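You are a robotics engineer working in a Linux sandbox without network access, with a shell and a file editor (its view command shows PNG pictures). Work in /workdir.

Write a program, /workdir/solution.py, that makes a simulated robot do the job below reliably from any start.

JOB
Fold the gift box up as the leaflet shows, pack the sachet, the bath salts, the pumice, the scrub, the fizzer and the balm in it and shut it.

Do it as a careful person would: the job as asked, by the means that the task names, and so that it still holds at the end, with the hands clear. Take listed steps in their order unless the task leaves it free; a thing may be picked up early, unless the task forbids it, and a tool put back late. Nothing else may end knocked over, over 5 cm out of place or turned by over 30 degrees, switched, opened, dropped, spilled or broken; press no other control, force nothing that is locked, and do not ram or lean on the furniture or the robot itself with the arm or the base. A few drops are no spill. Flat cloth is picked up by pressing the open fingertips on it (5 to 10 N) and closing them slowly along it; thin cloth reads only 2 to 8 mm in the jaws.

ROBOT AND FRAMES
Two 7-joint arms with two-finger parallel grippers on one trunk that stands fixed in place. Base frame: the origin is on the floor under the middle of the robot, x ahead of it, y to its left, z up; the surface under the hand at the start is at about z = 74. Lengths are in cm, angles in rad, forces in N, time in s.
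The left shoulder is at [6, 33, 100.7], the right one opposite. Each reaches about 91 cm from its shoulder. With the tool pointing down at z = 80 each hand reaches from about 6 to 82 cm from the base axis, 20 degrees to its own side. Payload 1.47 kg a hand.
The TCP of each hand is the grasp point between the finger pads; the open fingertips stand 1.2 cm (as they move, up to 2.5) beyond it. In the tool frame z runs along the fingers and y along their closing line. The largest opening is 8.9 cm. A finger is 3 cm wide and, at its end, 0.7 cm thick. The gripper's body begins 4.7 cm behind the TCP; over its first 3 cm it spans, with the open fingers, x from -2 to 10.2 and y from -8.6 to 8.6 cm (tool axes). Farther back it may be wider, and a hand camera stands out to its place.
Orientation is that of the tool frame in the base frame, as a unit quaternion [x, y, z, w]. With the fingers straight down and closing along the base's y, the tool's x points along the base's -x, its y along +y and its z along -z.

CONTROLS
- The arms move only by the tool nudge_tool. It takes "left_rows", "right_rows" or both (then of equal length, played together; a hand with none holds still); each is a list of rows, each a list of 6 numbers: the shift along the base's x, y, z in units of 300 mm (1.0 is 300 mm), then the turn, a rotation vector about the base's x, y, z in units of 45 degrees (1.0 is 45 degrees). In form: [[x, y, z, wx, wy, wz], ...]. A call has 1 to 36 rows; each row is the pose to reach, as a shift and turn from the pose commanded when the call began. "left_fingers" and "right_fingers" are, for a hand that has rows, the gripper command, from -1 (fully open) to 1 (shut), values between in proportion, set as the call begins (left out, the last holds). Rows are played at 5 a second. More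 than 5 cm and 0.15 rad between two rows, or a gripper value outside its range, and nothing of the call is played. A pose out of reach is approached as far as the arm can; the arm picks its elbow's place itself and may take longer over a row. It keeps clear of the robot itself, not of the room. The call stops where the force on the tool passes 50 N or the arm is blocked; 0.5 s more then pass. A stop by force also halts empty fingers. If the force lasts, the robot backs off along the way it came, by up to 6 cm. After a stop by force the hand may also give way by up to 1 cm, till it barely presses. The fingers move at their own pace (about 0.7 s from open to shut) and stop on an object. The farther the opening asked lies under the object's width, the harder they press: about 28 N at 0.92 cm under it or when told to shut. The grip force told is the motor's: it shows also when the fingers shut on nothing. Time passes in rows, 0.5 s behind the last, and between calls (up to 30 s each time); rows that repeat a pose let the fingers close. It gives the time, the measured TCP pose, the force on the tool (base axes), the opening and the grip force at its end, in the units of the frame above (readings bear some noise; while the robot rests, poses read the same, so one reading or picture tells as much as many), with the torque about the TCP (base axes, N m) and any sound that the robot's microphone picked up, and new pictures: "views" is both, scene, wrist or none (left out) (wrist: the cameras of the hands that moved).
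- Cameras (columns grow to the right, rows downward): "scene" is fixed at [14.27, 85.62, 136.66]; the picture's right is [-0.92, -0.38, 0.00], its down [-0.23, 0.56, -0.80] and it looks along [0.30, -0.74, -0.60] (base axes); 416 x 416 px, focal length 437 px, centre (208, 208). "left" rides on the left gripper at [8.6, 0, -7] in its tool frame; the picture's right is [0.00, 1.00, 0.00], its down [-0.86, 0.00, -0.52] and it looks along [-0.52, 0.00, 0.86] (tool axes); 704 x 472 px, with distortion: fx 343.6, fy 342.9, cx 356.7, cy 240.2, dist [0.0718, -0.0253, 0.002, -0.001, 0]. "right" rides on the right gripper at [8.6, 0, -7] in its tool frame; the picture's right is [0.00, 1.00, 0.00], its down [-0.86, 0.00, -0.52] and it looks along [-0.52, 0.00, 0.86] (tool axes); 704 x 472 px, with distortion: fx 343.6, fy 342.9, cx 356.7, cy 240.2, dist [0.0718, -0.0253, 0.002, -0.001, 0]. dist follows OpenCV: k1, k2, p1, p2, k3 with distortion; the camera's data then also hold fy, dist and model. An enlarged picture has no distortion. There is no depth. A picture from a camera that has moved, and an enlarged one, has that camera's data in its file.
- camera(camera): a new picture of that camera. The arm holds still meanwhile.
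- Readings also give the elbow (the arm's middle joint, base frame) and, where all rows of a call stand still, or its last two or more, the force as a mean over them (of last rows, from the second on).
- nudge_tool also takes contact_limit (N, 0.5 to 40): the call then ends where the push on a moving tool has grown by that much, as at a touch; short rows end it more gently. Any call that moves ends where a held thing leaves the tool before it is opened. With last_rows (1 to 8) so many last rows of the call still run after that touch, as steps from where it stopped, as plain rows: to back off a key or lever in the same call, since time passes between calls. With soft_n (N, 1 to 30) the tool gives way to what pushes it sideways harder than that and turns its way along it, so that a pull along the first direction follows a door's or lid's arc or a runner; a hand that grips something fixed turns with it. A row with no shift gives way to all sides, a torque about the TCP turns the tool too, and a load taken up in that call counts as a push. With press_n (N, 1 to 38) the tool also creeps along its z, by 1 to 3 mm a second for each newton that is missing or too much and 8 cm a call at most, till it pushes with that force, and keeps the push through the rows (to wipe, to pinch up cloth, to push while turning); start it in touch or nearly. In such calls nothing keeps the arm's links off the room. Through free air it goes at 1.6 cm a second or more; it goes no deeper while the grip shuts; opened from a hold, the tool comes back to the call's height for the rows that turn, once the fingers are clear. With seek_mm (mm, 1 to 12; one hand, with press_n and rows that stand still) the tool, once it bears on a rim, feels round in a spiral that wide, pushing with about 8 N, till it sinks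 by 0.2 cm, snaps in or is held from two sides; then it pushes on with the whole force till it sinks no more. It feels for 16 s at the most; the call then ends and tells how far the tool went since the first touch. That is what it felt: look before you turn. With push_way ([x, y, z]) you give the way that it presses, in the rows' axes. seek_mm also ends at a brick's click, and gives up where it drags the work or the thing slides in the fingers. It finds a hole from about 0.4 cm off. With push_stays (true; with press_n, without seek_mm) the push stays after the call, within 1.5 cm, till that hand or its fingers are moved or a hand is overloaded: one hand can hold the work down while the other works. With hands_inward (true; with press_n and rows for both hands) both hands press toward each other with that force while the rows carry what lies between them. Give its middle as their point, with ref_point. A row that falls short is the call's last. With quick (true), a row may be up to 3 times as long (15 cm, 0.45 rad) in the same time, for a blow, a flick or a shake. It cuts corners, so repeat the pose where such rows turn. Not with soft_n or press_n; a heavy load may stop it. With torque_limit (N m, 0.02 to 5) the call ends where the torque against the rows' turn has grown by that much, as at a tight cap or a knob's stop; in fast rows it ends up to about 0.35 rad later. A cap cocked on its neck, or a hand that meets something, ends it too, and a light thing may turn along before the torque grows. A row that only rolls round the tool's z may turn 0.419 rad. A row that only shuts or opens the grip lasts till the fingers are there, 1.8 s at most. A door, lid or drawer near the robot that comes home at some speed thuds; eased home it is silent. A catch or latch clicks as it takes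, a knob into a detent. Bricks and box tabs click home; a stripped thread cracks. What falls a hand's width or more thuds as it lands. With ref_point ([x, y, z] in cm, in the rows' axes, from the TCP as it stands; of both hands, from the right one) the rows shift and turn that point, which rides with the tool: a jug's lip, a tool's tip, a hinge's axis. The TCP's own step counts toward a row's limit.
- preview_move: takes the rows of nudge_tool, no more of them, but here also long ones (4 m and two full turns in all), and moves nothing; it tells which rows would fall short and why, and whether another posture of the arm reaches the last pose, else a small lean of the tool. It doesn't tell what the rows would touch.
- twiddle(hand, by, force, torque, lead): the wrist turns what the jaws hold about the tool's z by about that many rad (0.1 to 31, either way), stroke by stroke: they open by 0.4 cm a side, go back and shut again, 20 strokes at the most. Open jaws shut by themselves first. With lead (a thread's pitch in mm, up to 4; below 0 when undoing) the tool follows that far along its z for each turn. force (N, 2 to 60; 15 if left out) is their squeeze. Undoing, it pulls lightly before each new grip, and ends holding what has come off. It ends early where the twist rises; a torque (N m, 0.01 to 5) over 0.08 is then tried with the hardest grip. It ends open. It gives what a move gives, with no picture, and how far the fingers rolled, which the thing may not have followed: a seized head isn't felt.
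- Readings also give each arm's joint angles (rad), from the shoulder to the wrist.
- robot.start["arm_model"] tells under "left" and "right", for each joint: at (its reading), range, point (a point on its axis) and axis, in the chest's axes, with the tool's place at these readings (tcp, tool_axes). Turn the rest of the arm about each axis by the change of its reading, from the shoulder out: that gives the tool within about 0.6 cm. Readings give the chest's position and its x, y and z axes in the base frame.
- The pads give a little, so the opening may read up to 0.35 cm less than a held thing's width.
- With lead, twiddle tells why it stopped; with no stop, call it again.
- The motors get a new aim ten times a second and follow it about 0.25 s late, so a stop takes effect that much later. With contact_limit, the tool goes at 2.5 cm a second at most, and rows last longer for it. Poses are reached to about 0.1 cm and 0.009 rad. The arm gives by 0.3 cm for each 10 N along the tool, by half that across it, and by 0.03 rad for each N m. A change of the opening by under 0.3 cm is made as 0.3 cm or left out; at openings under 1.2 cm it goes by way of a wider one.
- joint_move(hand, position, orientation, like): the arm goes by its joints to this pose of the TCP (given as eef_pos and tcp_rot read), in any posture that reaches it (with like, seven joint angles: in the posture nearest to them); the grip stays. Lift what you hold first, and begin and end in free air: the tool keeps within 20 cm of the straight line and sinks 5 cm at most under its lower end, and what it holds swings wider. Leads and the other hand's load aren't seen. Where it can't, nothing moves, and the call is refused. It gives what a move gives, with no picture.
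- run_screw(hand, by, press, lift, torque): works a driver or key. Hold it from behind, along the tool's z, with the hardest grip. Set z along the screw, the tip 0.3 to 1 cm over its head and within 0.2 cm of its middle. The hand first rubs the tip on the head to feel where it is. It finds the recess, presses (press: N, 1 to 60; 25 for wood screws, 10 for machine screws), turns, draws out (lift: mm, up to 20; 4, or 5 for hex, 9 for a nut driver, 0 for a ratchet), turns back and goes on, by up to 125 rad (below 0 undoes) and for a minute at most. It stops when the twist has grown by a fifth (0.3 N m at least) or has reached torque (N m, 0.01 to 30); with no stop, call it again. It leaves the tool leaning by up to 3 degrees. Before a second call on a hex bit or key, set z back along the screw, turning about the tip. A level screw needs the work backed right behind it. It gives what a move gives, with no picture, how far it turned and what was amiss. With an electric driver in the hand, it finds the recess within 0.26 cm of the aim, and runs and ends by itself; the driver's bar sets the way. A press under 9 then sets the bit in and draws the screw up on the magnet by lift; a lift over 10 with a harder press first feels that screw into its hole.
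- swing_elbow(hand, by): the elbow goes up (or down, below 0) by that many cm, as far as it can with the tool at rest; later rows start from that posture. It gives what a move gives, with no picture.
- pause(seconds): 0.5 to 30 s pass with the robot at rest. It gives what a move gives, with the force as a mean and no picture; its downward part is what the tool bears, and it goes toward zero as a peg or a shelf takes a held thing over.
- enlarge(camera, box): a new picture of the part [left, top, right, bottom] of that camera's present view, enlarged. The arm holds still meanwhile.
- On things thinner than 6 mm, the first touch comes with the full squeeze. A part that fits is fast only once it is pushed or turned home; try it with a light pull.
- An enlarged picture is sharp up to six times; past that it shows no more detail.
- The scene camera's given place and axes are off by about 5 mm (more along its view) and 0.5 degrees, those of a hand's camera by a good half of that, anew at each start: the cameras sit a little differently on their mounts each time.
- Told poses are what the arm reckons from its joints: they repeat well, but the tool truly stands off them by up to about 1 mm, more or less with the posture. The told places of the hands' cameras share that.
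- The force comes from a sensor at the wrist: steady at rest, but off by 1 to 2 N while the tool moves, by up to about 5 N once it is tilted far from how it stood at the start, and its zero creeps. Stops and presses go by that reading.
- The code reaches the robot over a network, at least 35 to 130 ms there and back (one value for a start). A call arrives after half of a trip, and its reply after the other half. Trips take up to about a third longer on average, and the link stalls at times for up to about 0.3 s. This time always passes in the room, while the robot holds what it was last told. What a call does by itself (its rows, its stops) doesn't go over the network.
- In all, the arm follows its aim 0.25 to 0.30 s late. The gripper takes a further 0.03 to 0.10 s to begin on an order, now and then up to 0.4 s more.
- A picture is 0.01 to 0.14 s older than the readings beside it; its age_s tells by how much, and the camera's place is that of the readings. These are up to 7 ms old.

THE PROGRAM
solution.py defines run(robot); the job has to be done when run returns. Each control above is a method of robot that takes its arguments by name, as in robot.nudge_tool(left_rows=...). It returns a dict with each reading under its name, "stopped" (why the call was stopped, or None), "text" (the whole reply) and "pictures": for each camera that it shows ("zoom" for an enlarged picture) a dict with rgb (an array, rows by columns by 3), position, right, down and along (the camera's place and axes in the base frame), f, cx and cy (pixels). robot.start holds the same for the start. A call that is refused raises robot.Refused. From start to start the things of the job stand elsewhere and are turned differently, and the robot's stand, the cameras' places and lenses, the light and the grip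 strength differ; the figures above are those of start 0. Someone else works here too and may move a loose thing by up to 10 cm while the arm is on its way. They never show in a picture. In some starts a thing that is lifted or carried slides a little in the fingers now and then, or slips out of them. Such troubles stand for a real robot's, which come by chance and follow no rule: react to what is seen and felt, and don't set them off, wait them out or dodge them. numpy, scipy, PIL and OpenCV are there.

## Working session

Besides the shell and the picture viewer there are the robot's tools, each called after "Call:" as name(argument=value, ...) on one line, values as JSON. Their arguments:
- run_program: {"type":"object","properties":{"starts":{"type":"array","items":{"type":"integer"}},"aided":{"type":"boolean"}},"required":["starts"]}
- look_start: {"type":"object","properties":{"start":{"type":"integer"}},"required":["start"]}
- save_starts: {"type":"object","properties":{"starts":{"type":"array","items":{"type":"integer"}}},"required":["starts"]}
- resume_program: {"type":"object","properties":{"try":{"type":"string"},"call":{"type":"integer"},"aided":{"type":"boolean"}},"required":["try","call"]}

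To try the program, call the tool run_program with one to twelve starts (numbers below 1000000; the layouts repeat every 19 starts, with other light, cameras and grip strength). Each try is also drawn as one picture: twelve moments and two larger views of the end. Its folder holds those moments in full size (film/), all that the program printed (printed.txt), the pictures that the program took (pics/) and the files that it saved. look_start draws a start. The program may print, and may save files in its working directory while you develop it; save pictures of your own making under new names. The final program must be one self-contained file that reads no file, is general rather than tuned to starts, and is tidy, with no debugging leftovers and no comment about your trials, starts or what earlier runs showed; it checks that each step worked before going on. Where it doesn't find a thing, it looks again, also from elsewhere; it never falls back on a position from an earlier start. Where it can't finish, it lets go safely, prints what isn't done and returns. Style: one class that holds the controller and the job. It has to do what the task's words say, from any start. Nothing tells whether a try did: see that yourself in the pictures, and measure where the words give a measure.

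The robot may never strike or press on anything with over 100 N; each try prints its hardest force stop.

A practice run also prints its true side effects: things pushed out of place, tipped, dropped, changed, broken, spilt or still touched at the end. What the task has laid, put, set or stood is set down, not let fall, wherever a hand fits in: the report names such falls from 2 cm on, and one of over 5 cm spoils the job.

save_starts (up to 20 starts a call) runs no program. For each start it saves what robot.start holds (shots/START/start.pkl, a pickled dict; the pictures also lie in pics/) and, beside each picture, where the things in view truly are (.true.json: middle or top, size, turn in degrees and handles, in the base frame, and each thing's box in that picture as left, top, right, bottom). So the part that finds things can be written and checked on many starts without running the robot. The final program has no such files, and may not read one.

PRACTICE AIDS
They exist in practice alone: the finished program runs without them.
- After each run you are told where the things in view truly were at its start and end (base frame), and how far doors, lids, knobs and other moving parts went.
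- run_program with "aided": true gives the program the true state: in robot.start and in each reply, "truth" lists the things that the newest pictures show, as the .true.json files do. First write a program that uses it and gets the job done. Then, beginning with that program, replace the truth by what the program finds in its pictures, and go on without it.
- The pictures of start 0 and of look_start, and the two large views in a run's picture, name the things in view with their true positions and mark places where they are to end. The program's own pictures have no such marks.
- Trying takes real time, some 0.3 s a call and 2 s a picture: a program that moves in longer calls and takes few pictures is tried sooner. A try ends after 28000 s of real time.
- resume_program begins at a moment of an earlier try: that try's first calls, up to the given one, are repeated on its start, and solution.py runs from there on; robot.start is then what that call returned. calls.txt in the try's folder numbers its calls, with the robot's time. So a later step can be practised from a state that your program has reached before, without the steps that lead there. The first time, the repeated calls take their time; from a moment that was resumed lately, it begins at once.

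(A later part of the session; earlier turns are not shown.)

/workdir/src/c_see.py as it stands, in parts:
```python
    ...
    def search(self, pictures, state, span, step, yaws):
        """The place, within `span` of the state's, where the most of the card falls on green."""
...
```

```bash
cd /workdir && python3 - <<'E'
import re
L=[l.split() for l in open('runs/109_start437/calls.txt')]
out=[]
for l in L:
    t=float(l[1])
    if 440<t<900:
        out.append(f"{l[0]}:{t:.0f}{'' if l[3]=='nudge_tool' else l[3][0].upper()}")
print(' '.join(out))
E
ls runs/109_start437/pics | grep png | awk -F_ '$1>360 && $1<680' | tr '\n' ' '; ls *.py
```

```text
283:440 284:441S 285:442 286:442C 287:443 288:445 289:447 290:448 291:452 292:453 293:455 294:456 295:457 296:457C 297:458 298:460 299:462 300:462C 301:464 302:464 303:466 304:468 305:471 306:475 307:477 308:477C 309:478 310:479 311:480 312:484 313:488 314:490 315:492 316:494 317:496 318:497 319:498 320:500 321:501 322:502 323:504 324:505 325:506 326:509 327:510 328:511 329:513 330:514 331:516 332:517 333:519 334:520 335:522 336:524 337:525 338:526 339:529 340:531 341:533 342:534 343:535 344:536 345:537 346:538 347:541 348:542 349:544 350:545 351:546 352:546C 353:546C 354:548 355:551 356:552 357:552C 358:554 359:556 360:557 361:558 362:560 363:561S 364:562 365:562C 366:563 367:565 368:566 369:566C 370:567 371:569 372:570 373:575 374:582 375:588 376:595 377:597 378:598 379:599 380:600 381:601 382:602 383:602C 384:603 385:605 386:606 387:606C 388:607 389:608 390:610 391:611 392:614 393:616 394:616 395:618 396:619 397:620 398:621 399:622 400:624 401:626 402:627 403:628 404:630 405:631 406:632 407:634 408:635 409:637 410:638 411:640 412:641 413:643 414:645 415:647 416:649 417:650 418:651 419:652 420:653 421:656 422:657 423:658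 424:659 425:660 426:660C 427:660C 428:662 429:665 430:666 431:666C 432:668 433:670 434:671 435:672 436:674 437:676S 438:677 439:677C 440:679 441:682 442:684 443:685 444:686 445:687 446:688 447:689 448:690 449:692 450:692 451:694 452:695 453:697 454:698 455:699 456:701 457:702 458:702 459:706 460:706 461:707 462:709 463:710 464:710C 465:710C 466:712 467:715 468:716 469:716C 470:718 471:719 472:721 473:722 474:723 475:724 476:724C 477:726 478:729 479:730 480:731 481:733 482:734 483:735 484:736 485:737 486:738 487:739 488:741 489:742 490:744 491:745 492:746 493:748 494:748 495:749 496:752 497:753 498:754 499:756 500:758 501:758C 502:758C 503:760 504:763 505:764 506:764C 507:766 508:768 509:769 510:770 511:772 512:774 513:774C 514:776 515:778 516:780 517:782 518:783 519:784 520:785 521:786 522:787 523:789 524:791 525:792 526:793 527:795 528:796 529:798 530:799 531:801 532:802 533:804 534:805 535:806 536:809 537:811 538:813 539:814 540:815 541:816 542:817 543:820 544:821 545:822 546:823 547:824 548:824C 549:824C 550:825 551:828 552:828 553:828C 554:830 555:832 556:833 557:835 558:836 559:836C 560:838 561:839 562:841 563:843 564:844 565:847 566:855 567:856 568:858 569:859 570:860 571:862 572:862C 573:863 574:866 575:867 576:868 577:870 578:874 579:882P 580:884 581:886 582:887 583:888 584:890 585:891 586:891C 587:894 588:895 589:895C 590:896 591:898 592:899
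397_left.png 398_right.png 403_left.png 411_right.png 415_right.png 430_right.png 434_right.png 475_left.png 476_right.png 480_left.png 488_right.png 514_left.png 515_right.png 519_left.png 527_right.png 553_left.png 554_right.png 558_left.png 565_right.png 601_left.png 602_right.png 606_right.png 612_left.png 626_left.png 641_left.png 644_left.png 658_left.png 676_left.png 679_left.png build.py
contents.py
e.py
e1.py
e2.py
e3.py
e4.py
e5.py
e6.py
e7.py
e8.py
e9.py
ed.py
final.py
final_v1.py
final_v2.py
final_v3.py
kin.py
lib.py
mont.py
multi.py
off.py
ops.py
p.py
sh.py
solution.py
t1.py
t10.py
t11.py
t12.py
t13.py
t14.py
t2.py
t3.py
t4.py
t5.py
t6.py
t7.py
t8.py
t9.py
te.py
vis.py
vt.py
x.py
```

```bash
cd /workdir && cat mont.py | head -30; python3 - <<'E'
from PIL import Image, ImageDraw
d='runs/109_start437/pics/'
names=['351_right','398_right','397_left','434_right','476_right','475_left','515_right','514_left','554_right','553_left','602_right','601_left']
W,H=528,354
im=Image.new('RGB',(W*3,H*4))
for i,n in enumerate(names):
    p=Image.open(d+n+'.png').convert('RGB').resize((W,H))
    ImageDraw.Draw(p).text((4,4),n,fill=(255,0,0))
    im.paste(p,((i%3)*W,(i//3)*H))
im.save('m.png')
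E
```

```text
import sys, cv2, numpy as np
def mont(files, out, cols=4, scale=1.0):
    ims=[cv2.imread(f) if isinstance(f,str) else f for f in files]
    ims=[cv2.resize(i,None,fx=scale,fy=scale,interpolation=cv2.INTER_AREA if scale<1 else cv2.INTER_CUBIC) for i in ims]
    h=max(i.shape[0] for i in ims); w=max(i.shape[1] for i in ims)
    rows=(len(ims)+cols-1)//cols
    M=np.zeros((rows*h,cols*w,3),np.uint8)
    for k,i in enumerate(ims):
        r,c=divmod(k,cols); M[r*h:r*h+i.shape[0],c*w:c*w+i.shape[1]]=i
        if isinstance(files[k],str): cv2.putText(M,'/'.join(files[k].split('/')[-3:])[-36:],(c*w+3,r*h+14),0,0.45,(0,0,255),1)
    cv2.imwrite(out,M)
if __name__=='__main__':
    mont(sys.argv[4:],sys.argv[1],int(sys.argv[2]),float(sys.argv[3]))
```

View /workdir/m.png

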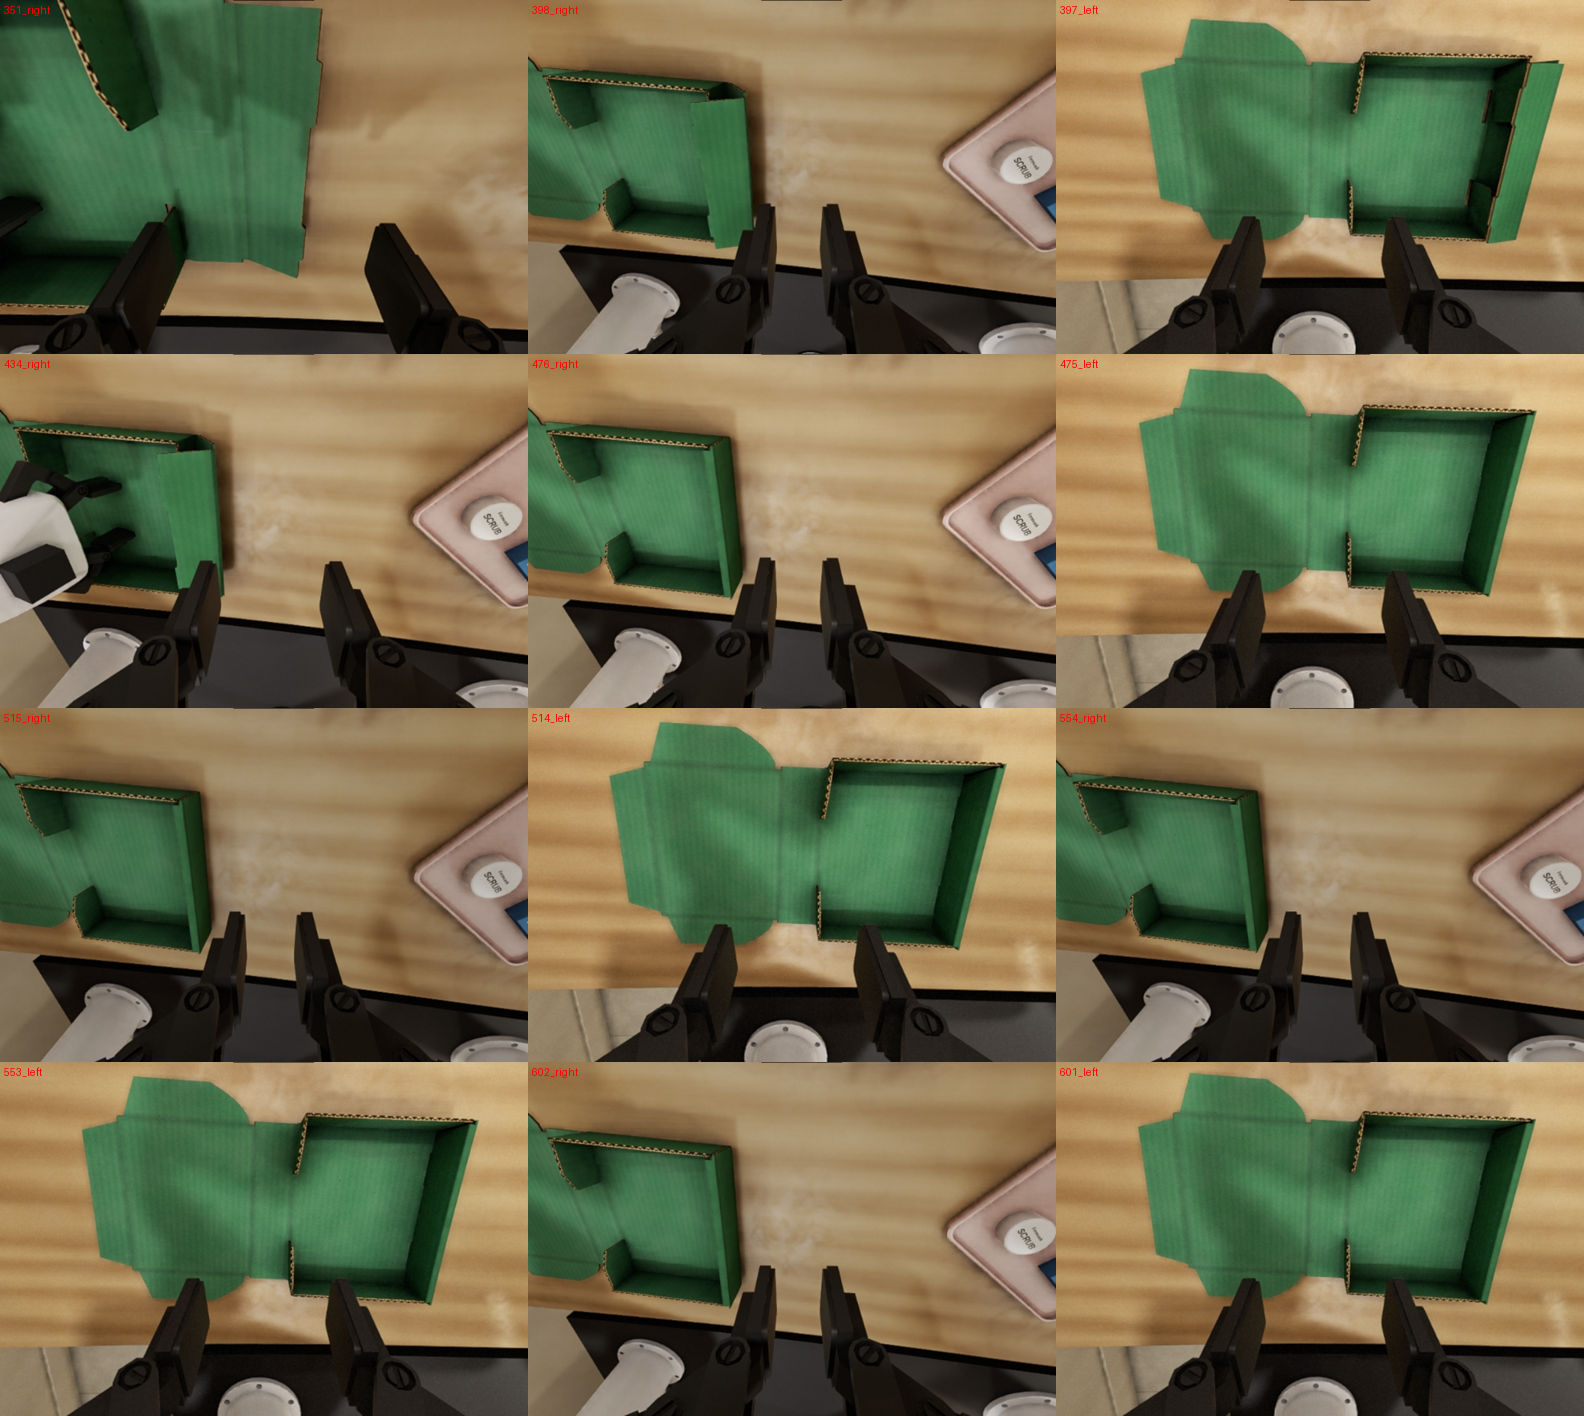

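```bash
cd /workdir && cat src/dev.py build.py ed.py
```

```text
import pickle, time, traceback, base64, zlib, os
np.set_printoptions(precision=2, suppress=True, linewidth=200)
NAMES = {n: 'gift box ' + n.replace('near wall', 'left side').replace('far wall', 'right side').replace('near', 'left').replace('far', 'right').replace('wing', 'lid wing').replace('flap', 'lid flap') for n in PANELS if n != 'base'}
SHORT = {n: ''.join(w[0] for w in n.split()) + {'flap': 'l', 'near wing': 'g', 'far wing': 'g', 'front wall': 'r'}.get(n, '') for n in NAMES}


class Dev(GiftPacker):
    def __init__(self, robot):
        self.truth = {}; self.n = 0; self.logf = open('log.txt', 'w'); self.looks = 0
        for t in robot.start.get('truth') or []: self.truth[t['name']] = t
        super().__init__(robot)

    def log(self, *a):
        print(f'{self.n} t{self.reading["time_s"]:.0f}', *a, file=self.logf, flush=True)

    def call(self, control, **a):
        r = super().call(control, **a); self.n += 1
        for t in r.get('truth') or []: self.truth[t['name']] = t
        if r.get('stopped'): self.log('STOP', r['stopped'][:110])
        if r.get('heard'): self.log('HEARD', r['heard'])
        if control != 'camera':
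            for h in SHOULDER:
                if h + '_rows' in a or a.get('hand') == h or (control == 'pause' and abs(self.force(h)).max() > 1.5):
                    self.log('   .', sys._getframe(2).f_code.co_name, h[0], self.where(h), self.force(h).round(1), self.reading[h + '_opening'], f"g{self.reading[h + '_gripper_force']:.0f}", np.round(self.reading[h + '_joint angles'], 1), *([np.round(self.reading['right_elbow'][1])] if h == 'right' else []))
        return r

    trace = 0

    def move(self, hand, poses, opening=None, **k):
        if not self.trace or len(poses) < 4: return super().move(hand, poses, opening, **k)
        for i in range(0, len(poses), self.trace):
            super().move(hand, poses[i:i + self.trace], opening, **{**k, 'hold': 1}); o = 'left' if hand == 'right' else 'right'
            self.log('      other', *self.force(o).round(), self.angles(hand) if getattr(self, 'watch', 0) else '')

    def sync(self, hand):
        f = sys._getframe(1)
        if f.f_code.co_name == 'move' and not f.f_locals.get('stopped'): self.log('SHORT', hand, round(self.gap(hand), 2), self.reading[hand + '_joint angles'])
        super().sync(hand)

    def report(self, tag):
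        g = self.truth.get('gift box'); b = self.box
        s = f"{tag} {b['x']:.2f} {b['y']:.2f} {b['yaw']:.1f}"
        if g: s += f" e({b['x'] - g['centre'][0]:.1f} {b['y'] - g['centre'][1]:.1f} {b['yaw'] - g['yaw']:.1f})"
        for n, tn in NAMES.items():
            t = self.truth.get(tn, {}).get('now')
            if abs(b[n]) > 2 or abs(t or 0) > 2:
                s += f" {SHORT[n]}{b[n]:.0f}" + (f"/{t:.0f}" if t is not None and abs(t - b[n]) > 2 else '')
        self.log(s)

    def best_fit(self, pictures, starts, guesses):
        state, share = super().best_fit(pictures, starts, guesses)
        found, shown = self.support(pictures, state)
        keep, self.box = self.box, state
        self.report(f"look{self.looks} {''.join(p['camera'][0] for p in pictures)} {found}/{shown}"); self.box = keep
        pickle.dump(dict(starts=starts, after=state, guesses=guesses, truth=self.truth, reading={k: v for k, v in self.reading.items() if k != 'pictures'},
                         pictures=[{**{k: v for k, v in p.items() if k not in ('green', 'contrast', 'rgb')}} for p in pictures], n=self.n), open(f'look{self.looks:03d}.pkl', 'wb'))
        self.looks += 1
        return state, share

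    def map_table(self, pictures):
        super().map_table(pictures); self.report(f'survey edge {self.table_edge}')
        cv2.imwrite('free.png', self.free[::-1, ::-1] * 255)

    def sight(self, picture, name, centre, span):
        r = super().sight(picture, name, centre, span); t = self.truth.get(name)
        if r or span < 30: self.log('sight', name, r and self.items[name].place.round(1), r and round(float(self.items[name].brightness)), 'EDGE' if r and self.items[name].on_edge else '', *(['e', (self.items[name].place - t['centre'][:2]).round(1), round(wrap(self.items[name].heading - t['yaw'], 180)) * (ITEMS[name].length > 5)] if r and t else []))
        return r

    def plan_grip(self, name):
        r = super().plan_grip(name); self.log('grip', np.round(r)); return r

    def free_slot(self, *a):
        r = super().free_slot(*a); self.log('slot', np.round(r, 1)); return r

    def tuck_elbow(self):
        n = self.n; e = self.reading['right_elbow']; super().tuck_elbow()
        if self.n > n: self.log('SWING', e, self.reading['right_elbow'])

    def unwind(self, hand, *a):
        self.log('UNWIND', hand); super().unwind(hand, *a)

    def spot(self, *a):
        g = super().spot(*a); self.log('spot', g); return g

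    def calibrate(self):
        sup=self.support
        def support(*a):
            r=sup(*a); self.log('cal', r[0], r[1]); return r
        self.support=support
        try: super().calibrate()
        finally: del self.support
        self.report('calibrated'); self.log('bias', self.bias['left'][2].round(2), self.bias['right'][2].round(2)); self.log(vec(*[self.box[h, i] for h in SHOULDER for i in range(6)]))

    def ensure(self, what, *a, **k):
        self.log('==', what); pickle.dump(self.snapshot(), open(f'state{self.n:04d}.pkl', 'wb'))
        return super().ensure(what, *a, **k)

    def say(self, tag, h='right'):
        print(tag, self.where(h), self.force(h).round(1), self.reading[h + '_opening'], self.reading[h + '_gripper_force'], self.reading.get('heard') or '', end=' | ')
        self.call('camera', camera=h)
        print(' '.join(f"{SHORT[n]}{self.truth[NAMES[n]]['now']:.0f}" for n in getattr(self, 'watch', ()) if NAMES[n] in self.truth), np.round(self.truth['gift box']['centre'][:2], 2) if 'gift box' in self.truth else '')

    def angles(self, h):
        self.call('camera', camera=h); g = self.truth['gift box']
        return ' '.join(f"{SHORT[n]}{self.truth[NAMES[n]]['now']:.0f}" for n in self.watch if NAMES[n] in self.truth) + ' ' + str(self.local(vec(*g['centre']))[:2].round(1))

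    def snapshot(self):
        return {k: {n: tuple(b) for n, b in self.items.items()} if k == 'items' else getattr(self, k) for k in ('box', 'busy', 'aim', 'free', 'table_edge', 'bias', 'strayed', 'n', 'truth', 'clicks', 'items') if hasattr(self, k)}


import sys
def run(robot):
    job = Dev(robot)
    if RESUME: job.__dict__.update(pickle.loads(zlib.decompress(base64.b64decode(RESUME))))
    job.__dict__.setdefault('table_edge', 0)
    job.items = {n: Blob(*b) for n, b in job.items.items()}
    try:
        if exp: exp(job)
        for _, stage in job.stages()[FIRST:LAST]:
            stage()
        print('done', job.n, job.reading['time_s'])
    except Exception:
        tb = traceback.extract_tb(sys.exc_info()[2]); m = ' > '.join(f.name for f in tb) + ' ' + repr(sys.exc_info()[1])[:200]; print(m); job.log(m)
import sys,base64,zlib,glob,os
# build.py [first last [run state]]
a=sys.argv[1:]
parts=[open(f).read() for f in sorted(glob.glob('src/[a-f]_*.py'))]
first=int(a[0]) if a else 0; last=int(a[1]) if len(a)>1 else 99
res=''
if len(a)>2:
    d=glob.glob(f'runs/{int(a[2]):03d}_*')[0] if '_' not in a[2] else 'runs/'+a[2]
    res=base64.b64encode(zlib.compress(open(f'{d}/state{int(a[3]):04d}.pkl','rb').read())).decode()
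open('solution.py','w').write(''.join(parts)+open('src/dev.py').read()+(open(os.environ['X']).read() if 'X' in os.environ else 'exp=None\n')+f'FIRST,LAST={first},{last}\nRESUME={res!r}\n')
compile(open('solution.py').read(),'s','exec')
import re,glob
def sub(old,new,count=1):
    hits=[f for f in sorted(glob.glob('src/*.py')) if old in open(f).read()]
    assert len(hits)==1,(old[:60],hits)
    s=open(hits[0]).read(); assert count==0 or s.count(old)==count,(old[:60],s.count(old))
    open(hits[0],'w').write(s.replace(old,new))
def method(text):
    "replace methods of the same name (not in dev.py)"
    for block in re.split(r'\n(?=    def |    @static)',text.strip('\n')):
        name=re.search(r'def (\w+)\(',block).group(1)
        for f in sorted(glob.glob('src/[a-f]_*.py')):
            s=open(f).read(); m=re.search(r'^    def '+name+r'\(.*?(?=^\n    [^ ]|\Z)',s,re.S|re.M)
            if m:
                open(f,'w').write(s[:m.start()]+block.rstrip('\n')+'\n'+s[m.end():]); last=name; break
        else:
            for f in sorted(glob.glob('src/[a-f]_*.py')):
                s=open(f).read(); m=re.search(r'^    def '+last+r'\(.*?(?=^\n    [^ ]|\Z)',s,re.S|re.M)
                if m: open(f,'w').write(s[:m.end()].rstrip('\n')+'\n\n'+block.rstrip('\n')+'\n'+s[m.end():]); last=name; break
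def drop(name):
    for f in sorted(glob.glob('src/[a-f]_*.py')):
        s=open(f).read(); m=re.search(r'^    def '+name+r'\(.*?(?=^\n    [^ ]|\Z)\n?',s,re.S|re.M)
        if m: open(f,'w').write(s[:m.start()]+s[m.end():]); return
    raise KeyError(name)
```

```bash
cd /workdir && grep -l "click" runs/*/log.txt | tail -40 | tr '\n' ' '; f=$(grep -l "click" runs/*/log.txt | tail -1); grep -n -B14 -A6 "click" $f | cut -c1-220 | head -70
```

```text
runs/054_start18/log.txt runs/061_start13/log.txt runs/061_start18/log.txt runs/066_start1/log.txt runs/067_start193/log.txt runs/067_start195/log.txt runs/067_start204/log.txt runs/073_start191/log.txt runs/075_start190/log.txt runs/079_start190/log.txt runs/080_start209/log.txt runs/080_start210/log.txt runs/080_start212/log.txt runs/080_start214/log.txt runs/080_start223/log.txt runs/086_start228/log.txt runs/086_start230/log.txt runs/086_start232/log.txt runs/086_start234/log.txt runs/086_start236/log.txt runs/086_start242/log.txt runs/087_start248/log.txt runs/087_start255/log.txt runs/087_start257/log.txt runs/087_start258/log.txt runs/087_start263/log.txt runs/093_start256/log.txt runs/093_start259/log.txt runs/093_start260/log.txt runs/093_start262/log.txt runs/093_start264/log.txt runs/093_start265/log.txt runs/093_start273/log.txt runs/096_start413/log.txt runs/096_start415/log.txt runs/097_start410/log.txt runs/101_start410/log.txt 46-481 t802    . move r [ 0.06 -7.53  4.79] [ 1.4 -4.5 -1.3] 2.81 g1 [-1.  -1.   1.8  2.2  1.8  1.1 -0.2] -9.0
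47-483 t804    . move r [ 0.09 -7.53  4.48] [ 1.1 -4.4  0.7] 2.31 g1 [-1.1 -1.   1.8  2.1  1.6  1.1 -0. ] -8.0
48-485 t805    . move r [ 0.05 -7.35  4.18] [ 0.2 -3.5  1.9] 2.31 g1 [-1.1 -1.1  1.8  2.   1.5  1.2  0.1] -8.0
49-487 t806    . move r [ 0.04 -7.29  3.69] [ 0.4 -1.2  2.2] 2.31 g1 [-1.1 -1.1  1.8  2.   1.5  1.2  0.1] -7.0
50-489 t808    . move r [ 0.04 -7.28  2.64] [0.1 0.  0.9] 2.31 g1 [-1.1 -1.2  1.8  1.9  1.4  1.2  0.2] -6.0
51-491 t809    . move r [ 0.06 -7.34  1.6 ] [0.7 0.6 1.2] 2.31 g1 [-1.2 -1.2  1.8  1.8  1.2  1.3  0.3] -5.0
52-493 t811    . move r [ 0.07 -7.75  1.57] [-1.3 -7.4  2.6] 0.92 g27 [-1.2 -1.2  1.8  1.8  1.2  1.3  0.3] -5.0
53-495 t812    . move r [ 0.07 -7.66  1.64] [4.2 6.  0.2] 1.24 g27 [-1.1 -1.2  1.8  1.9  1.4  1.2  0.2] -6.0
54-497 t814    . move r [ 0.06 -7.78  1.57] [ 0.3 -2.   0.4] 0.92 g27 [-1.2 -1.2  1.8  1.8  1.2  1.3  0.3] -5.0
55-499 t816    . move r [ 0.06 -7.77  1.57] [-4.1 -7.2 13.8] 0.92 g27 [-1.2 -1.2  1.8  1.8  1.2  1.3  0.3] -5.0
56-501 t817    . move r [ 0.07 -7.65  1.55] [-0.5  2.6 10.8] 1.24 g27 [-1.1 -1.2  1.8  1.9  1.3  1.2  0.2] -6.0
57-503 t819    . move r [ 0.1  -7.78  1.45] [-4.5 -5.7 12.6] 0.95 g26 [-1.2 -1.2  1.8  1.8  1.2  1.3  0.3] -5.0
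58-505 t820    . move r [ 0.11 -7.78  1.45] [-9.4 -9.8 24.3] 0.92 g27 [-1.2 -1.2  1.8  1.8  1.2  1.3  0.3] -5.0
59-507 t822    . move r [ 0.13 -7.63  1.38] [-4.6  0.2 20.7] 1.33 g26 [-1.1 -1.2  1.8  1.9  1.3  1.2  0.2] -6.0
60:509 t824 HEARD click, click
61-509 t824    . move r [ 0.14 -7.76  1.29] [-8.  -9.3 22.4] 0.95 g27 [-1.2 -1.2  1.8  1.8  1.2  1.3  0.3] -6.0
62-511 t826    . move r [ 0.15 -7.77  1.29] [-0.4 -4.3  3.9] 0.95 g27 [-1.2 -1.2  1.8  1.8  1.2  1.3  0.3] -5.0
63-513 t828    . move r [ 0.03 -7.75  1.14] [ 0.2 -0.9  0.4] 2.24 g0 [-1.2 -1.2  1.8  1.8  1.2  1.3  0.3] -6.0
64-514 t829    . lock_front r [ 0.08 -7.79  5.11] [ 0.1 -0.2  0.3] 2.24 g0 [-1.2 -1.1  1.8  1.8  1.2  1.3  0.4] -6.0
65-515 t830    . move r [ 0.11 -7.76  9.2 ] [ 0.3 -0.3  0.3] 2.24 g0 [-1.1 -1.1  1.7  1.7  1.1  1.4  0.4] -7.0
66-516 t832 STOP stopped in row 4 (left hand): the held thing left the tool; the commanded pose is now the measured one
```

```bash
cd /workdir && cat > t15.py <<'E'
import glob,re,sys
for f in sorted(glob.glob('runs/*/log.txt')):
    n=int(f.split('/')[1][:3])
    if n<int(sys.argv[1]): continue
    s=open(f).read()
    if '== the front wall' not in s: continue
    s=s[s.index('== the front wall'):]
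    m=re.search(r'== (?!the front wall)',s)
    if m: s=s[:m.start()]
    ev=[];k=0
    for l in s.splitlines():
        if 'HEARD' in l: ev.append(f'[{k}]'+l.split('HEARD ')[1])
        elif 'STOP' in l and 'held thing' not in l: ev.append('STOP '+l.split('): ')[1][:20])
        elif re.search(r'look\d+ lr',l):
            ev.append('|'+' '.join(re.findall(r' ((?:fwr|wt|iw)-?\d+(?:/\d+)?)',l))+f' k{k}|');k=0
        elif re.search(r'move r .* g[12]\d ',l): k+=1
    print(f.split('/')[1],*ev)
E
python3 t15.py 80
```

```text
080_start209 [23]click, click |fwr89 wt85/80 iw95/98 k25|
080_start210 [15]click, click |fwr89 wt85/80 iw95/99 k17|
080_start212 [12]click, click |fwr90 wt85/80 iw95/100 k13|
080_start214 [12]click, click |fwr89 wt85/80 iw95/100 k13|
080_start223 [13]click, click |fwr89 wt85/79 iw95/100 k15|
086_start228 [11]click, click |fwr90 wt85/80 iw95/99 k13|
086_start230 [21]click, click |fwr90 wt85/82 iw95/97 k23|
086_start232 [23]click, click |fwr89 wt85/80 iw95/99 k25|
086_start234 [14]click, click |fwr90 wt85/80 iw95/99 k15|
086_start236 [23]click, click |fwr89 wt85/81 iw95/98 k25|
086_start242 [15]click, click |fwr89 wt85/81 iw95/98 k17|
087_start248 [15]click, click |fwr90 wt85/80 iw95/99 k17|
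087_start255 [12]click, click |fwr90 wt85/80 iw95/99 k13|
087_start257 [23]click, click |fwr89 wt85/80 iw95/99 k25|
087_start258 [13]click, click |fwr89 wt85/80 iw95/99 k15|
087_start263 [15]click, click |fwr90 wt85/80 iw95/100 k17|
093_start256 [15]click, click |fwr89 wt85/80 iw95/99 k17|
093_start259 [21]click, click |fwr90 wt85/80 iw95/99 k23|
093_start260 [13]click, click |fwr90 wt85/80 iw95/99 k15|
093_start262 [15]click, click |fwr89 wt85/80 iw95/99 k17|
093_start264 [17]click, click |fwr89 wt85/80 iw95/99 k19|
093_start265 [13]click, click |fwr89 wt85/80 iw95/99 k15|
093_start273 [15]click, click |fwr89 wt85/80 iw95/99 k17|
096_start410 |fwr54 wt38/36 iw65/70 k35| |fwr54 wt37 iw67/70 k29| |fwr53 wt42/37 iw63/71 k29| |fwr54/52 wt39 iw66/71 k29| |fwr53 wt41/38 iw65/71 k29|
096_start413 [11]click, click |fwr90 wt85/80 iw95/100 k13|
096_start415 [17]click, click |fwr90 wt85/81 iw95/98 k19|
```

```bash
cd /workdir && python3 build.py 0 4
```

```text
(no output)
```

Call:
run_program(starts=[437], aided=true)

```text
start 437: the program ran to its end; ended at 646 s after 419 calls; force stops 0; side effects: none; picture: runs/110_start437/film.png
truly, at the start (base frame, cm): gift box middle [38.0, 16.4, 74.1], turned 2.0 degrees; sachet middle [53.0, -29.7, 75.6], turned -125.0 degrees; gift box inside top [38.0, 16.6, 74.3], turned 2.0 degrees; bath salts middle [33.9, -25.4, 75.7], turned -134.0 degrees; pumice middle [46.2, -24.1, 75.5], turned -129.0 degrees; scrub middle [39.3, -18.7, 75.6], turned -137.0 degrees; fizzer middle [47.5, -36.5, 75.6], turned -129.0 degrees; balm middle [40.7, -31.0, 75.4], turned -119.0 degrees; gift box inner wall middle [38.6, 0.4, 74.1], turned to 0.0 degrees (shut 90.0, open 0.0); gift box right front ear middle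 [50.4, 6.1, 74.1], turned to -0.0 degrees (shut 90.0, open 0.0); gift box wall top middle [38.5, 3.1, 74.1], turned to -0.0 degrees (shut 90.0, open 0.0); gift box front wall middle [38.4, 5.8, 74.1], turned to -0.0 degrees (shut 90.0, open 0.0); gift box leaflet middle [65.7, 12.9, 87.3], turned -95.0 degrees; gift box right side middle [50.1, 16.8, 74.1], turned to 0.0 degrees (shut 90.0, open 0.0); gift box left front ear middle [26.4, 5.2, 74.1], turned to -0.0 degrees (shut 90.0, open 0.0); pink toiletry tray middle [43.5, -27.5, 74.6], turned -129.0 degrees
truly, at the end (base frame, cm): gift box middle [36.9, 20.3, 74.1], turned -3.0 degrees; sachet middle [53.0, -29.7, 75.6], turned -125.0 degrees; gift box inside top [36.9, 20.5, 74.3], turned -3.0 degrees; bath salts middle [33.9, -25.4, 75.7], turned -134.0 degrees; pumice middle [46.2, -24.1, 75.5], turned -129.0 degrees; scrub middle [39.3, -18.7, 75.6], turned -137.0 degrees; fizzer middle [47.5, -36.5, 75.6], turned -129.0 degrees; balm middle [40.7, -31.0, 75.4], turned -119.0 degrees; gift box wall top middle [36.6, 12.5, 79.0], turned to 79.0 degrees (shut 90.0, open 0.0); gift box right front ear middle [43.3, 12.2, 76.6], turned to 89.6 degrees (shut 90.0, open 0.0); gift box left back ear middle [30.4, 28.6, 76.5], turned to 86.9 degrees (shut 90.0, open 0.0); gift box front wall middle [36.6, 12.2, 76.6], turned to 89.5 degrees (shut 90.0, open 0.0); gift box inner wall middle [36.6, 12.9, 76.7], turned to 100.0 degrees (shut 90.0, open 0.0); gift box right back ear middle [44.3, 28.0, 76.6], turned to 86.1 degrees (shut 90.0, open 0.0); gift box back wall middle [37.4, 30.9, 74.2], turned to 0.0 degrees (shut 90.0, open 0.0); gift box left side middle [27.4, 20.8, 76.6], turned to 91.5 degrees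 (shut 90.0, open 0.0)
truly, parts that move: gift box inner wall turns from 90 (shut) to 0 (open) degrees: 0 at the start, 0 to 123.6 on the way, 100 at the end; gift box right front ear turns from 90 (shut) to 0 (open) degrees: -0 at the start, -27.9 to 143 on the way, 89.6 at the end; gift box wall top turns from 90 (shut) to 0 (open) degrees: -0 at the start, -0 to 93.2 on the way, 79 at the end; gift box front wall turns from 90 (shut) to 0 (open) degrees: -0 at the start, -0 to 91 on the way, 89.5 at the end; gift box right side turns from 90 (shut) to 0 (open) degrees: 0 at the start, 0 to 146.7 on the way, 88.8 at the end; gift box left front ear turns from 90 (shut) to 0 (open) degrees: -0 at the start, -62.4 to 152.6 on the way, 89.6 at the end; gift box lid turns from 90 (shut) to 0 (open) degrees: 0 at the start, 0 to 0 on the way, -0 at the end; gift box back wall turns from 90 (shut) to 0 (open) degrees: -0 at the start, -0 to 0.1 on the way, 0 at the end
done 419 645.9
```

```bash
cd /workdir && python3 t15.py 110; sed -n '/== righting the far/,$p' runs/110_start437/log.txt | sed -E 's/ \[[-0-9. ]+\] -?[0-9.]+$//; s/(g[0-9]+) \[.*$/\1/' | cut -c1-170 | grep -v SWING
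```

```text
110_start437 |fwr56/52 wt26/34 iw73/70 k17| [25]click, click |fwr90 wt85/79 iw95/100 k27|
275 t425 == righting the far wall
276 t427    . move r [  6.93 -18.55  18.7 ] [-0.  -0.5 -0.4] 0.0 g23
277 t428    . move r [  7.25 -13.23  14.12] [-0.2 -0.5 -0.3] 0.0 g23
278 t429    . move r [ 7.52 -7.8   9.55] [ 0.  -0.8 -0.5] 0.0 g22
279 t430    . tuck_elbow r [ 7.5  -7.82  9.55] [ 0.2 -0.7 -0.4] 0.0 g23
280 t432    . move r [ 7.48 -7.85  5.61] [ 0.  -0.6 -0.3] 0.0 g22
281 t435    . move r [ 5.79 -7.82  4.66] [ 0.8 -0.6  2.2] 0.0 g23
282 t436    . move r [ 5.72 -7.78 11.66] [-0.3 -0.4 -0.3] 0.0 g22
283 t437    . move r [  6.48 -13.08  15.09] [ 0.4 -0.3 -0.4] 0.0 g23
284 t438    . move r [  7.04 -18.4   18.66] [-0.3 -0.4 -0.3] 0.0 g22
285 t440    . tuck_elbow r [  7.15 -18.46  18.68] [ 0.  -0.2 -0.4] 0.0 g22
286 t441    . move r [  7.13 -18.46  18.67] [-0.1 -0.4 -0.4] 0.0 g23
287 t441 look27 r 200/238 36.42 20.41 -2.2 e(-0.1 0.3 -0.2) nw85 nfe88 nbe86 fw87 ffe82 fbe86
287 t441 == righting the near wall
288 t442    . move r [  7.16 -18.46  18.67] [-0.  -0.4 -0.4] 0.0 g23
289 t443    . move r [  0.06 -13.07  14.06] [ 0.  -0.1 -0.7] 0.0 g23
290 t445    . move r [-7.08 -7.83  9.56] [-0.1 -0.3 -0.2] 0.0 g23
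291 t446    . move r [-7.05 -7.84  5.45] [-0.1 -0.6 -0.5] 0.0 g23
292 t449    . move r [-5.78 -7.83  4.63] [ 0.  -0.4  1.1] 0.0 g22
293 t450    . move r [-5.82 -7.81 11.63] [-0.1 -0.4 -0.5] 0.0 g23
294 t451    . move r [  0.73 -13.17  15.14] [-0.1  0.1 -0.2] 0.0 g23
295 t453    . move r [  7.03 -18.42  18.72] [ 0.4 -0.2 -0.7] 0.0 g22
296 t454    . move r [  7.06 -18.46  18.71] [ 0.1 -0.4 -0.5] 0.0 g22
297 t454 look28 r 199/242 36.46 20.38 -2.3 e(-0.0 0.3 -0.3) nw93 nfe88 nbe86 fw87 ffe81 fbe86
297 t454 == the front wall
298 t455    . move r [  7.04 -18.42  18.71] [ 0.1 -0.4 -0.5] 0.0 g23
299 t456    . move r [  0.03 -14.59  11.54] [-0.   0.1 -0.4] 8.88 g0
300 t457    . move r [  0.01 -14.61   3.99] [ 0.1 -0.3 -0.4] 8.88 g0
301 t457 look29 r 55/65 36.57 20.45 -2.5 e(0.1 0.4 -0.5) nw93 nfe87 nbe86 fw87 ffe81 fbe86
302 t459    . move r [ -0.02 -14.46  -0.17] [ 0.1 -0.2 -0.6] 8.88 g0
303 t460    . move r [  0.08 -14.51  -0.84] [-0.1 -0.4 -0.5] 8.88 g0
304 t462    . move r [  0.04 -14.46  -1.01] [-1.3 -1.3  4.2] 8.92 g1
305 t464    . move r [  0.11 -13.9   -1.06] [ -3.  -13.4   5.7] 8.92 g2
306 t466    . move r [  0.17 -13.65   0.22] [ -0.5 -13.2   0.7] 8.92 g1
307 t471    . move r [  0.21 -11.29   3.25] [-1.6 -9.6  8. ] 8.92 g1
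308 t473    . move r [ -0.06 -15.93   6.41] [ 0.2 -0.2 -0.6] 8.88 g0
309 t473 look30 r 57/69 36.61 20.55 -2.1 e(0.0 0.3 -0.1) wt13/6 iw14/19 nw93 nfe87 nbe86 fw87 ffe82 fbe86
310 t474    . move r [ -0.11 -16.     9.62] [ 0.2 -0.3 -0.7] 8.88 g0
311 t475    . move r [  0.01 -20.16   9.65] [-0.4 -0.2 -0.7] 0.0 g22
312 t476    . move r [  0.05 -20.2    7.96] [ 0.1 -0.3 -0.3] 0.0 g23
313 t480    . move r [  0.04 -10.73   8.12] [ 0.3 -2.2  0. ] 0.0 g23
314 t484    . move r [ 0.08 -6.82  7.53] [ 1.3 -1.7  0.9] 0.0 g23
315 t486    . move r [  0.08 -14.15   5.79] [ 0.4 -0.3 -0.4] 0.0 g23
316 t487    . move r [  0.04 -14.07   5.64] [ 0.4 -0.6 -0.4] 5.0 g0
317 t490    . move r [ 0.   -7.24  6.32] [ 0.7 -1.4 -0.2] 5.0 g0
318 t491    . move r [ 0.03 -7.11  5.75] [-0.1 -1.8  3.1] 4.44 g1
319 t492    . move r [ 0.08 -7.08  5.46] [-0.9 -0.9  6.3] 3.52 g2
320 t494 STOP stopped in row 3 (right hand): the held thing left the tool; the commanded pose is now the measured one
320 t494    . move r [ 0.1  -7.25  5.47] [-1.  -2.3  4. ] 2.84 g1
321 t495    . move r [ 0.1  -7.18  5.  ] [-0.2  1.2  6.8] 2.92 g3
322 t497 STOP stopped in row 3 (right hand): the held thing left the tool; the commanded pose is now the measured one
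322 t497    . move r [ 0.11 -7.31  4.72] [-0.1 -0.9  2.1] 2.36 g5
323 t498    . move r [ 0.12 -7.31  4.72] [-2.  -1.5  8.4] 2.32 g5
324 t499    . move r [ 0.11 -7.37  4.33] [-0.9 -2.7  8.1] 2.24 g2
325 t500    . move r [ 0.14 -7.34  3.89] [-1.1 -2.5  8.6] 2.24 g3
326 t501    . move r [ 0.23 -7.26  3.39] [-1.1 -3.6 14.5] 2.36 g6
327 t503    . move r [ 0.28 -7.23  2.01] [ 1.7 -1.   7.6] 2.48 g4
328 t505    . move r [ 0.25 -7.92  1.74] [-1.2 -9.1  8. ] 1.08 g22
329 t506    . move r [ 0.25 -7.84  1.72] [2.8 1.3 2.5] 1.24 g28
330 t508    . move r [ 0.26 -7.99  1.64] [ 1.8 -4.5  4.1] 0.92 g22
331 t510    . move r [ 0.26 -7.99  1.63] [-3.7 -8.7 13.7] 0.92 g23
332 t511    . move r [ 0.26 -7.85  1.66] [ 0.3  1.5 12.7] 1.24 g27
333 t512    . move r [ 0.26 -7.98  1.54] [-4.2 -8.7 14.3] 0.92 g25
334 t514    . move r [ 0.27 -7.97  1.53] [ -7.7 -11.8  24.5] 0.92 g24
335 t516    . move r [ 0.28 -7.84  1.54] [-3.3 -1.8 22.2] 1.28 g28
336 t517    . move r [ 0.29 -7.99  1.42] [ -6.1 -11.7  23.8] 0.92 g20
337 t519    . move r [ 0.47 -7.97  0.58] [ -6.3 -12.6  28.5] 0.96 g21
338 t521    . move r [ 0.46 -7.99  0.54] [ 3.1 -3.8  4.4] 0.92 g20
339 t523    . move r [ 0.42 -7.96  0.59] [-0.2  1.5  0.3] 2.28 g1
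339 t523 SHORT right 1.13 [-1.218, -1.019, 1.981, 1.824, 1.061, 1.091, 0.387]
340 t525    . lock_front r [ 0.05 -7.9   4.41] [-0.5 -0.5  1. ] 2.28 g3
341 t526 STOP stopped in row 3 (right hand): the held thing left the tool; the commanded pose is now the measured one
341 t526    . move r [-0.01 -7.81  8.46] [-0.4 -0.3 -0.7] 2.16 g0
342 t527    . move r [ 0.05 -7.94  8.62] [-0.3 -0.1 -0.6] 2.16 g0
343 t528 STOP stopped in row 4 (left hand): the held thing left the tool; the commanded pose is now the measured one
343 t528    . lock_front l [-0.45  2.47  3.3 ] [-0.1 -0.   0. ] 6.0 g0
344 t530    . move l [-0.47  2.49  8.3 ] [ 0.1 -0.1  0.1] 6.0 g0
345 t530    . move l [-0.49  2.48 11.69] [-0.2 -0.2  0.1] 6.0 g0
346 t533    . move l [-1.28 11.02 20.7 ] [-0.3 -0.  -0.2] 6.0 g0
347 t534    . move l [-1.27 11.   20.68] [-0.1 -0.3 -0.1] 6.0 g0
348 t535    . move r [ 0.07 -7.95 11.61] [-0.1 -0.2 -0.6] 2.16 g0
349 t536    . move r [  6.99 -18.5   18.64] [-0.6  0.2 -0.7] 2.16 g0
350 t538    . tuck_elbow r [  7.12 -18.5   18.65] [-0.2 -0.1 -0.6] 2.16 g0
351 t538    . move r [  7.11 -18.5   18.64] [-0.1 -0.2 -0.5] 2.16 g0
353 t538 look31 lr 443/458 36.52 20.19 -2.6 e(-0.1 -0.0 -0.6) fwr56/52 wt26/34 iw73/70 nw93 nfe88 nbe86 fw87 ffe82/85 fbe86
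354 t541    . move l [-1.28 11.37 20.68] [-0.2 -0.2 -0.2] 6.0 g0
355 t544    . move l [-0.01  2.94 11.67] [0.1 0.  0.3] 6.0 g0
356 t545    . move l [-0.01  2.93  9.67] [-0.3 -0.5  0.5] 6.0 g0
357 t545 look32 l 104/161 36.56 20.14 -2.4 e(-0.0 -0.1 -0.4) fwr57/52 wt28/34 iw74/70 nw92 nfe88 nbe86 fw87 ffe82/85 fbe85
358 t547    . move l [-0.01  2.88  0.69] [ 0.  -0.3  0.3] 6.0 g0
359 t548    . move l [0.04 2.9  0.31] [-2.3  0.1  7.8] 6.08 g3
360 t550    . move l [0.13 2.88 0.23] [-5.6 -0.1 23.7] 6.32 g9
361 t551    . move r [  7.2  -18.08  18.66] [-0.1 -0.2 -0.6] 2.16 g0
362 t552    . move r [ -0.05 -14.09  12.22] [ 0.1 -0.4 -0.4] 0.0 g22
363 t553    . move r [ -0.06 -14.08   9.99] [ 0.1  0.  -0.6] 0.0 g23
364 t553 look33 r 68/114 36.56 20.35 -2.6 e(-0.0 0.1 -0.6) fwr57/52 wt28/34 iw74/70 nw92 nfe88 nbe86 fw87 ffe82/85 fbe85
365 t554    . move r [ -0.   -14.09  12.27] [-0.4 -0.3 -0.6] 0.0 g23
366 t556    . move r [  7.12 -18.4   18.71] [-0.1 -0.1 -0.6] 0.0 g23
367 t557    . move r [  7.16 -18.47  18.7 ] [-0.2 -0.2 -0.6] 0.0 g23
368 t557 look34 r 158/197 36.55 20.23 -2.5 e(-0.1 0.0 -0.5) fwr56/52 wt28/34 iw74/70 nw93 nfe88 nbe86 fw87 ffe82/85 fbe85
369 t558    . move r [  7.22 -18.54  18.7 ] [-0.2 -0.1 -0.6] 0.0 g22
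370 t560    . move r [ -0.01 -14.09  12.31] [-0.2 -0.1 -0.2] 0.0 g23
371 t560    . move r [ -0.05 -14.09  10.02] [-0.1 -0.3 -0.3] 0.0 g23
372 t566    . move r [ 0.1  -7.9   5.28] [ -4.3 -12.2  14.8] 0.0 g22
373 t572    . move r [ 0.16 -7.76  5.18] [-11. -16.  34.] 0.0 g22
374 t579    . move r [ 0.17 -7.71  5.14] [-10.4 -15.7  34.9] 0.0 g22
375 t586    . move r [ 0.36 -7.38  5.  ] [-10.8 -17.3  34.8] 0.0 g22
376 t588    . crease_top r [-0.01 -7.22  7.06] [-0.5 -0.3 -0.2] 0.0 g22
377 t589    . move r [-0.04 -7.19 13.08] [-0.5 -0.2 -0.5] 0.0 g23
378 t590    . move r [ 0.04 -7.21 13.08] [-0.5 -0.1 -0.4] 0.0 g23
379 t591    . move r [ -0.05 -11.53  12.55] [-0.4 -0.1 -0.5] 5.04 g0
380 t592    . move r [ -0.06 -15.98  12.32] [-0.2  0.8 -0.4] 5.04 g0
381 t593    . tuck_elbow r [  0.06 -16.01  12.37] [-0.3 -0.  -0.3] 5.04 g0
382 t594    . move r [  0.01 -15.99  12.04] [-0.2  0.1 -0.3] 5.04 g0
383 t594 look35 r 83/136 36.73 20.59 -2.4 e(-0.2 0.3 -0.4) fwr56/53 wt28/52 iw74/56 nw92 nfe88 nbe86 fw87 ffe82/85 fbe85
384 t596    . move r [  0.   -14.1    5.65] [-0.   0.  -0.4] 5.04 g0
385 t599    . move r [ 0.   -7.3   6.34] [ 0.9 -2.1 -0.5] 5.04 g1
386 t600    . move r [-0.03 -7.16  5.62] [-0.4 -2.6  1. ] 4.4 g1
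387 t601    . move r [-0.02 -7.29  5.06] [-0.3 -2.5  0. ] 3.6 g1
388 t602    . move r [ 0.01 -7.46  4.83] [-1.3 -2.4 -1.4] 2.88 g1
389 t604    . move r [ 0.07 -7.46  4.54] [-0.3 -1.9  1. ] 2.28 g1
390 t605    . move r [ 0.03 -7.4   4.15] [-0.5 -2.4  2.5] 2.32 g1
391 t606    . move r [ 0.04 -7.37  3.74] [-0.3 -1.9  2.6] 2.32 g1
392 t607    . move r [ 0.06 -7.33  2.76] [-0.4 -2.1  3.1] 2.32 g2
393 t608    . move r [ 0.06 -7.3   1.71] [-0.1 -1.1  2.3] 2.32 g2
394 t610    . move r [ 0.07 -7.92  1.61] [ -2.8 -10.8   3.6] 0.96 g23
395 t612    . move r [ 0.1  -7.8   1.65] [2.4 3.9 0.2] 1.24 g28
396 t613    . move r [ 0.1  -7.95  1.6 ] [ 0.3 -5.3  1.3] 0.96 g25
397 t615    . move r [ 0.1  -7.94  1.6 ] [-3.3 -8.1 13. ] 0.96 g25
398 t617    . move r [ 0.09 -7.82  1.57] [-2.1  1.6 12.6] 1.28 g28
399 t618    . move r [ 0.13 -7.94  1.47] [-4.1 -8.5 13.7] 0.96 g22
400 t620    . move r [ 0.13 -7.93  1.47] [ -8.  -11.9  24.3] 0.96 g22
401 t622    . move r [ 0.17 -7.78  1.36] [-5.1 -1.1 21.6] 1.36 g27
402 t624    . move r [ 0.17 -7.93  1.2 ] [ -6.7 -10.6  21.8] 0.96 g26
403 t625    . move r [ 0.26 -7.92  0.89] [ -9.8 -14.2  31.7] 0.96 g26
404 t627    . move r [ 0.3  -7.74  0.71] [-3.9 -1.8 26.8] 1.44 g27
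405 t629 HEARD click, click
405 t629    . move r [ 0.33 -7.93  0.53] [ -7.4 -11.8  26.9] 0.92 g28
406 t631    . move r [ 0.33 -7.93  0.53] [ 2.7 -4.5  4.3] 0.92 g27
407 t633    . move r [ 0.31 -7.95  0.54] [ 0.  -0.2 -0. ] 2.24 g0
407 t633 SHORT right 1.17 [-1.131, -1.3, 1.745, 1.801, 1.33, 1.344, 0.307]
408 t634    . lock_front r [ 0.06 -7.71  4.4 ] [-0.3 -0.2 -0.2] 2.24 g0
409 t636    . move r [ 0.12 -7.7   8.6 ] [-0.3 -0.  -0.2] 2.24 g0
410 t637 STOP stopped in row 4 (left hand): the held thing left the tool; the commanded pose is now the measured one
410 t637    . lock_front l [-0.21  2.48  3.21] [-0.4 -0.  -0.1] 6.0 g0
411 t638    . move l [-0.18  2.48  8.15] [-0.5 -0.2 -0.1] 6.0 g0
412 t639    . move l [-0.17  2.55 11.67] [-0.4 -0.2  0.1] 6.0 g0
413 t642    . move l [-1.34 11.04 20.63] [-0.3 -0.  -0.3] 6.0 g0
414 t643    . move l [-1.3  10.95 20.71] [-0.2 -0.6 -0.4] 6.0 g0
415 t644    . move r [ 0.06 -7.7  11.56] [-0.5 -0.  -0.2] 2.24 g0
416 t645    . move r [  7.23 -18.41  18.65] [-0.2  0.2 -0.3] 2.24 g0
417 t646    . move r [  7.25 -18.4   18.66] [-0.5  0.1 -0.3] 2.24 g0
419 t646 look36 lr 349/399 36.83 20.29 -2.9 e(-0.1 -0.0 0.1) fwr90 wt85/79 iw95/100 nw92 nfe88 nbe86 fw88 ffe82/90 fbe85
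```

```bash
cd /workdir && cat > solution.py <<'E'
import numpy as np
def run(robot):
    s=robot.start
    for k in s:
        if k not in ('pictures','text','arm_model','truth'): print(k,s[k])
    for c in ('scene','left','right'):
        r=robot.camera(camera=c)
    print([(t['name'],t['centre'],t.get('yaw'),t.get('now')) for t in r['truth'] if t['name'] in ('gift box','gift box inner wall','gift box wall top','gift box front wall')])
E
```

```text
(no output)
```

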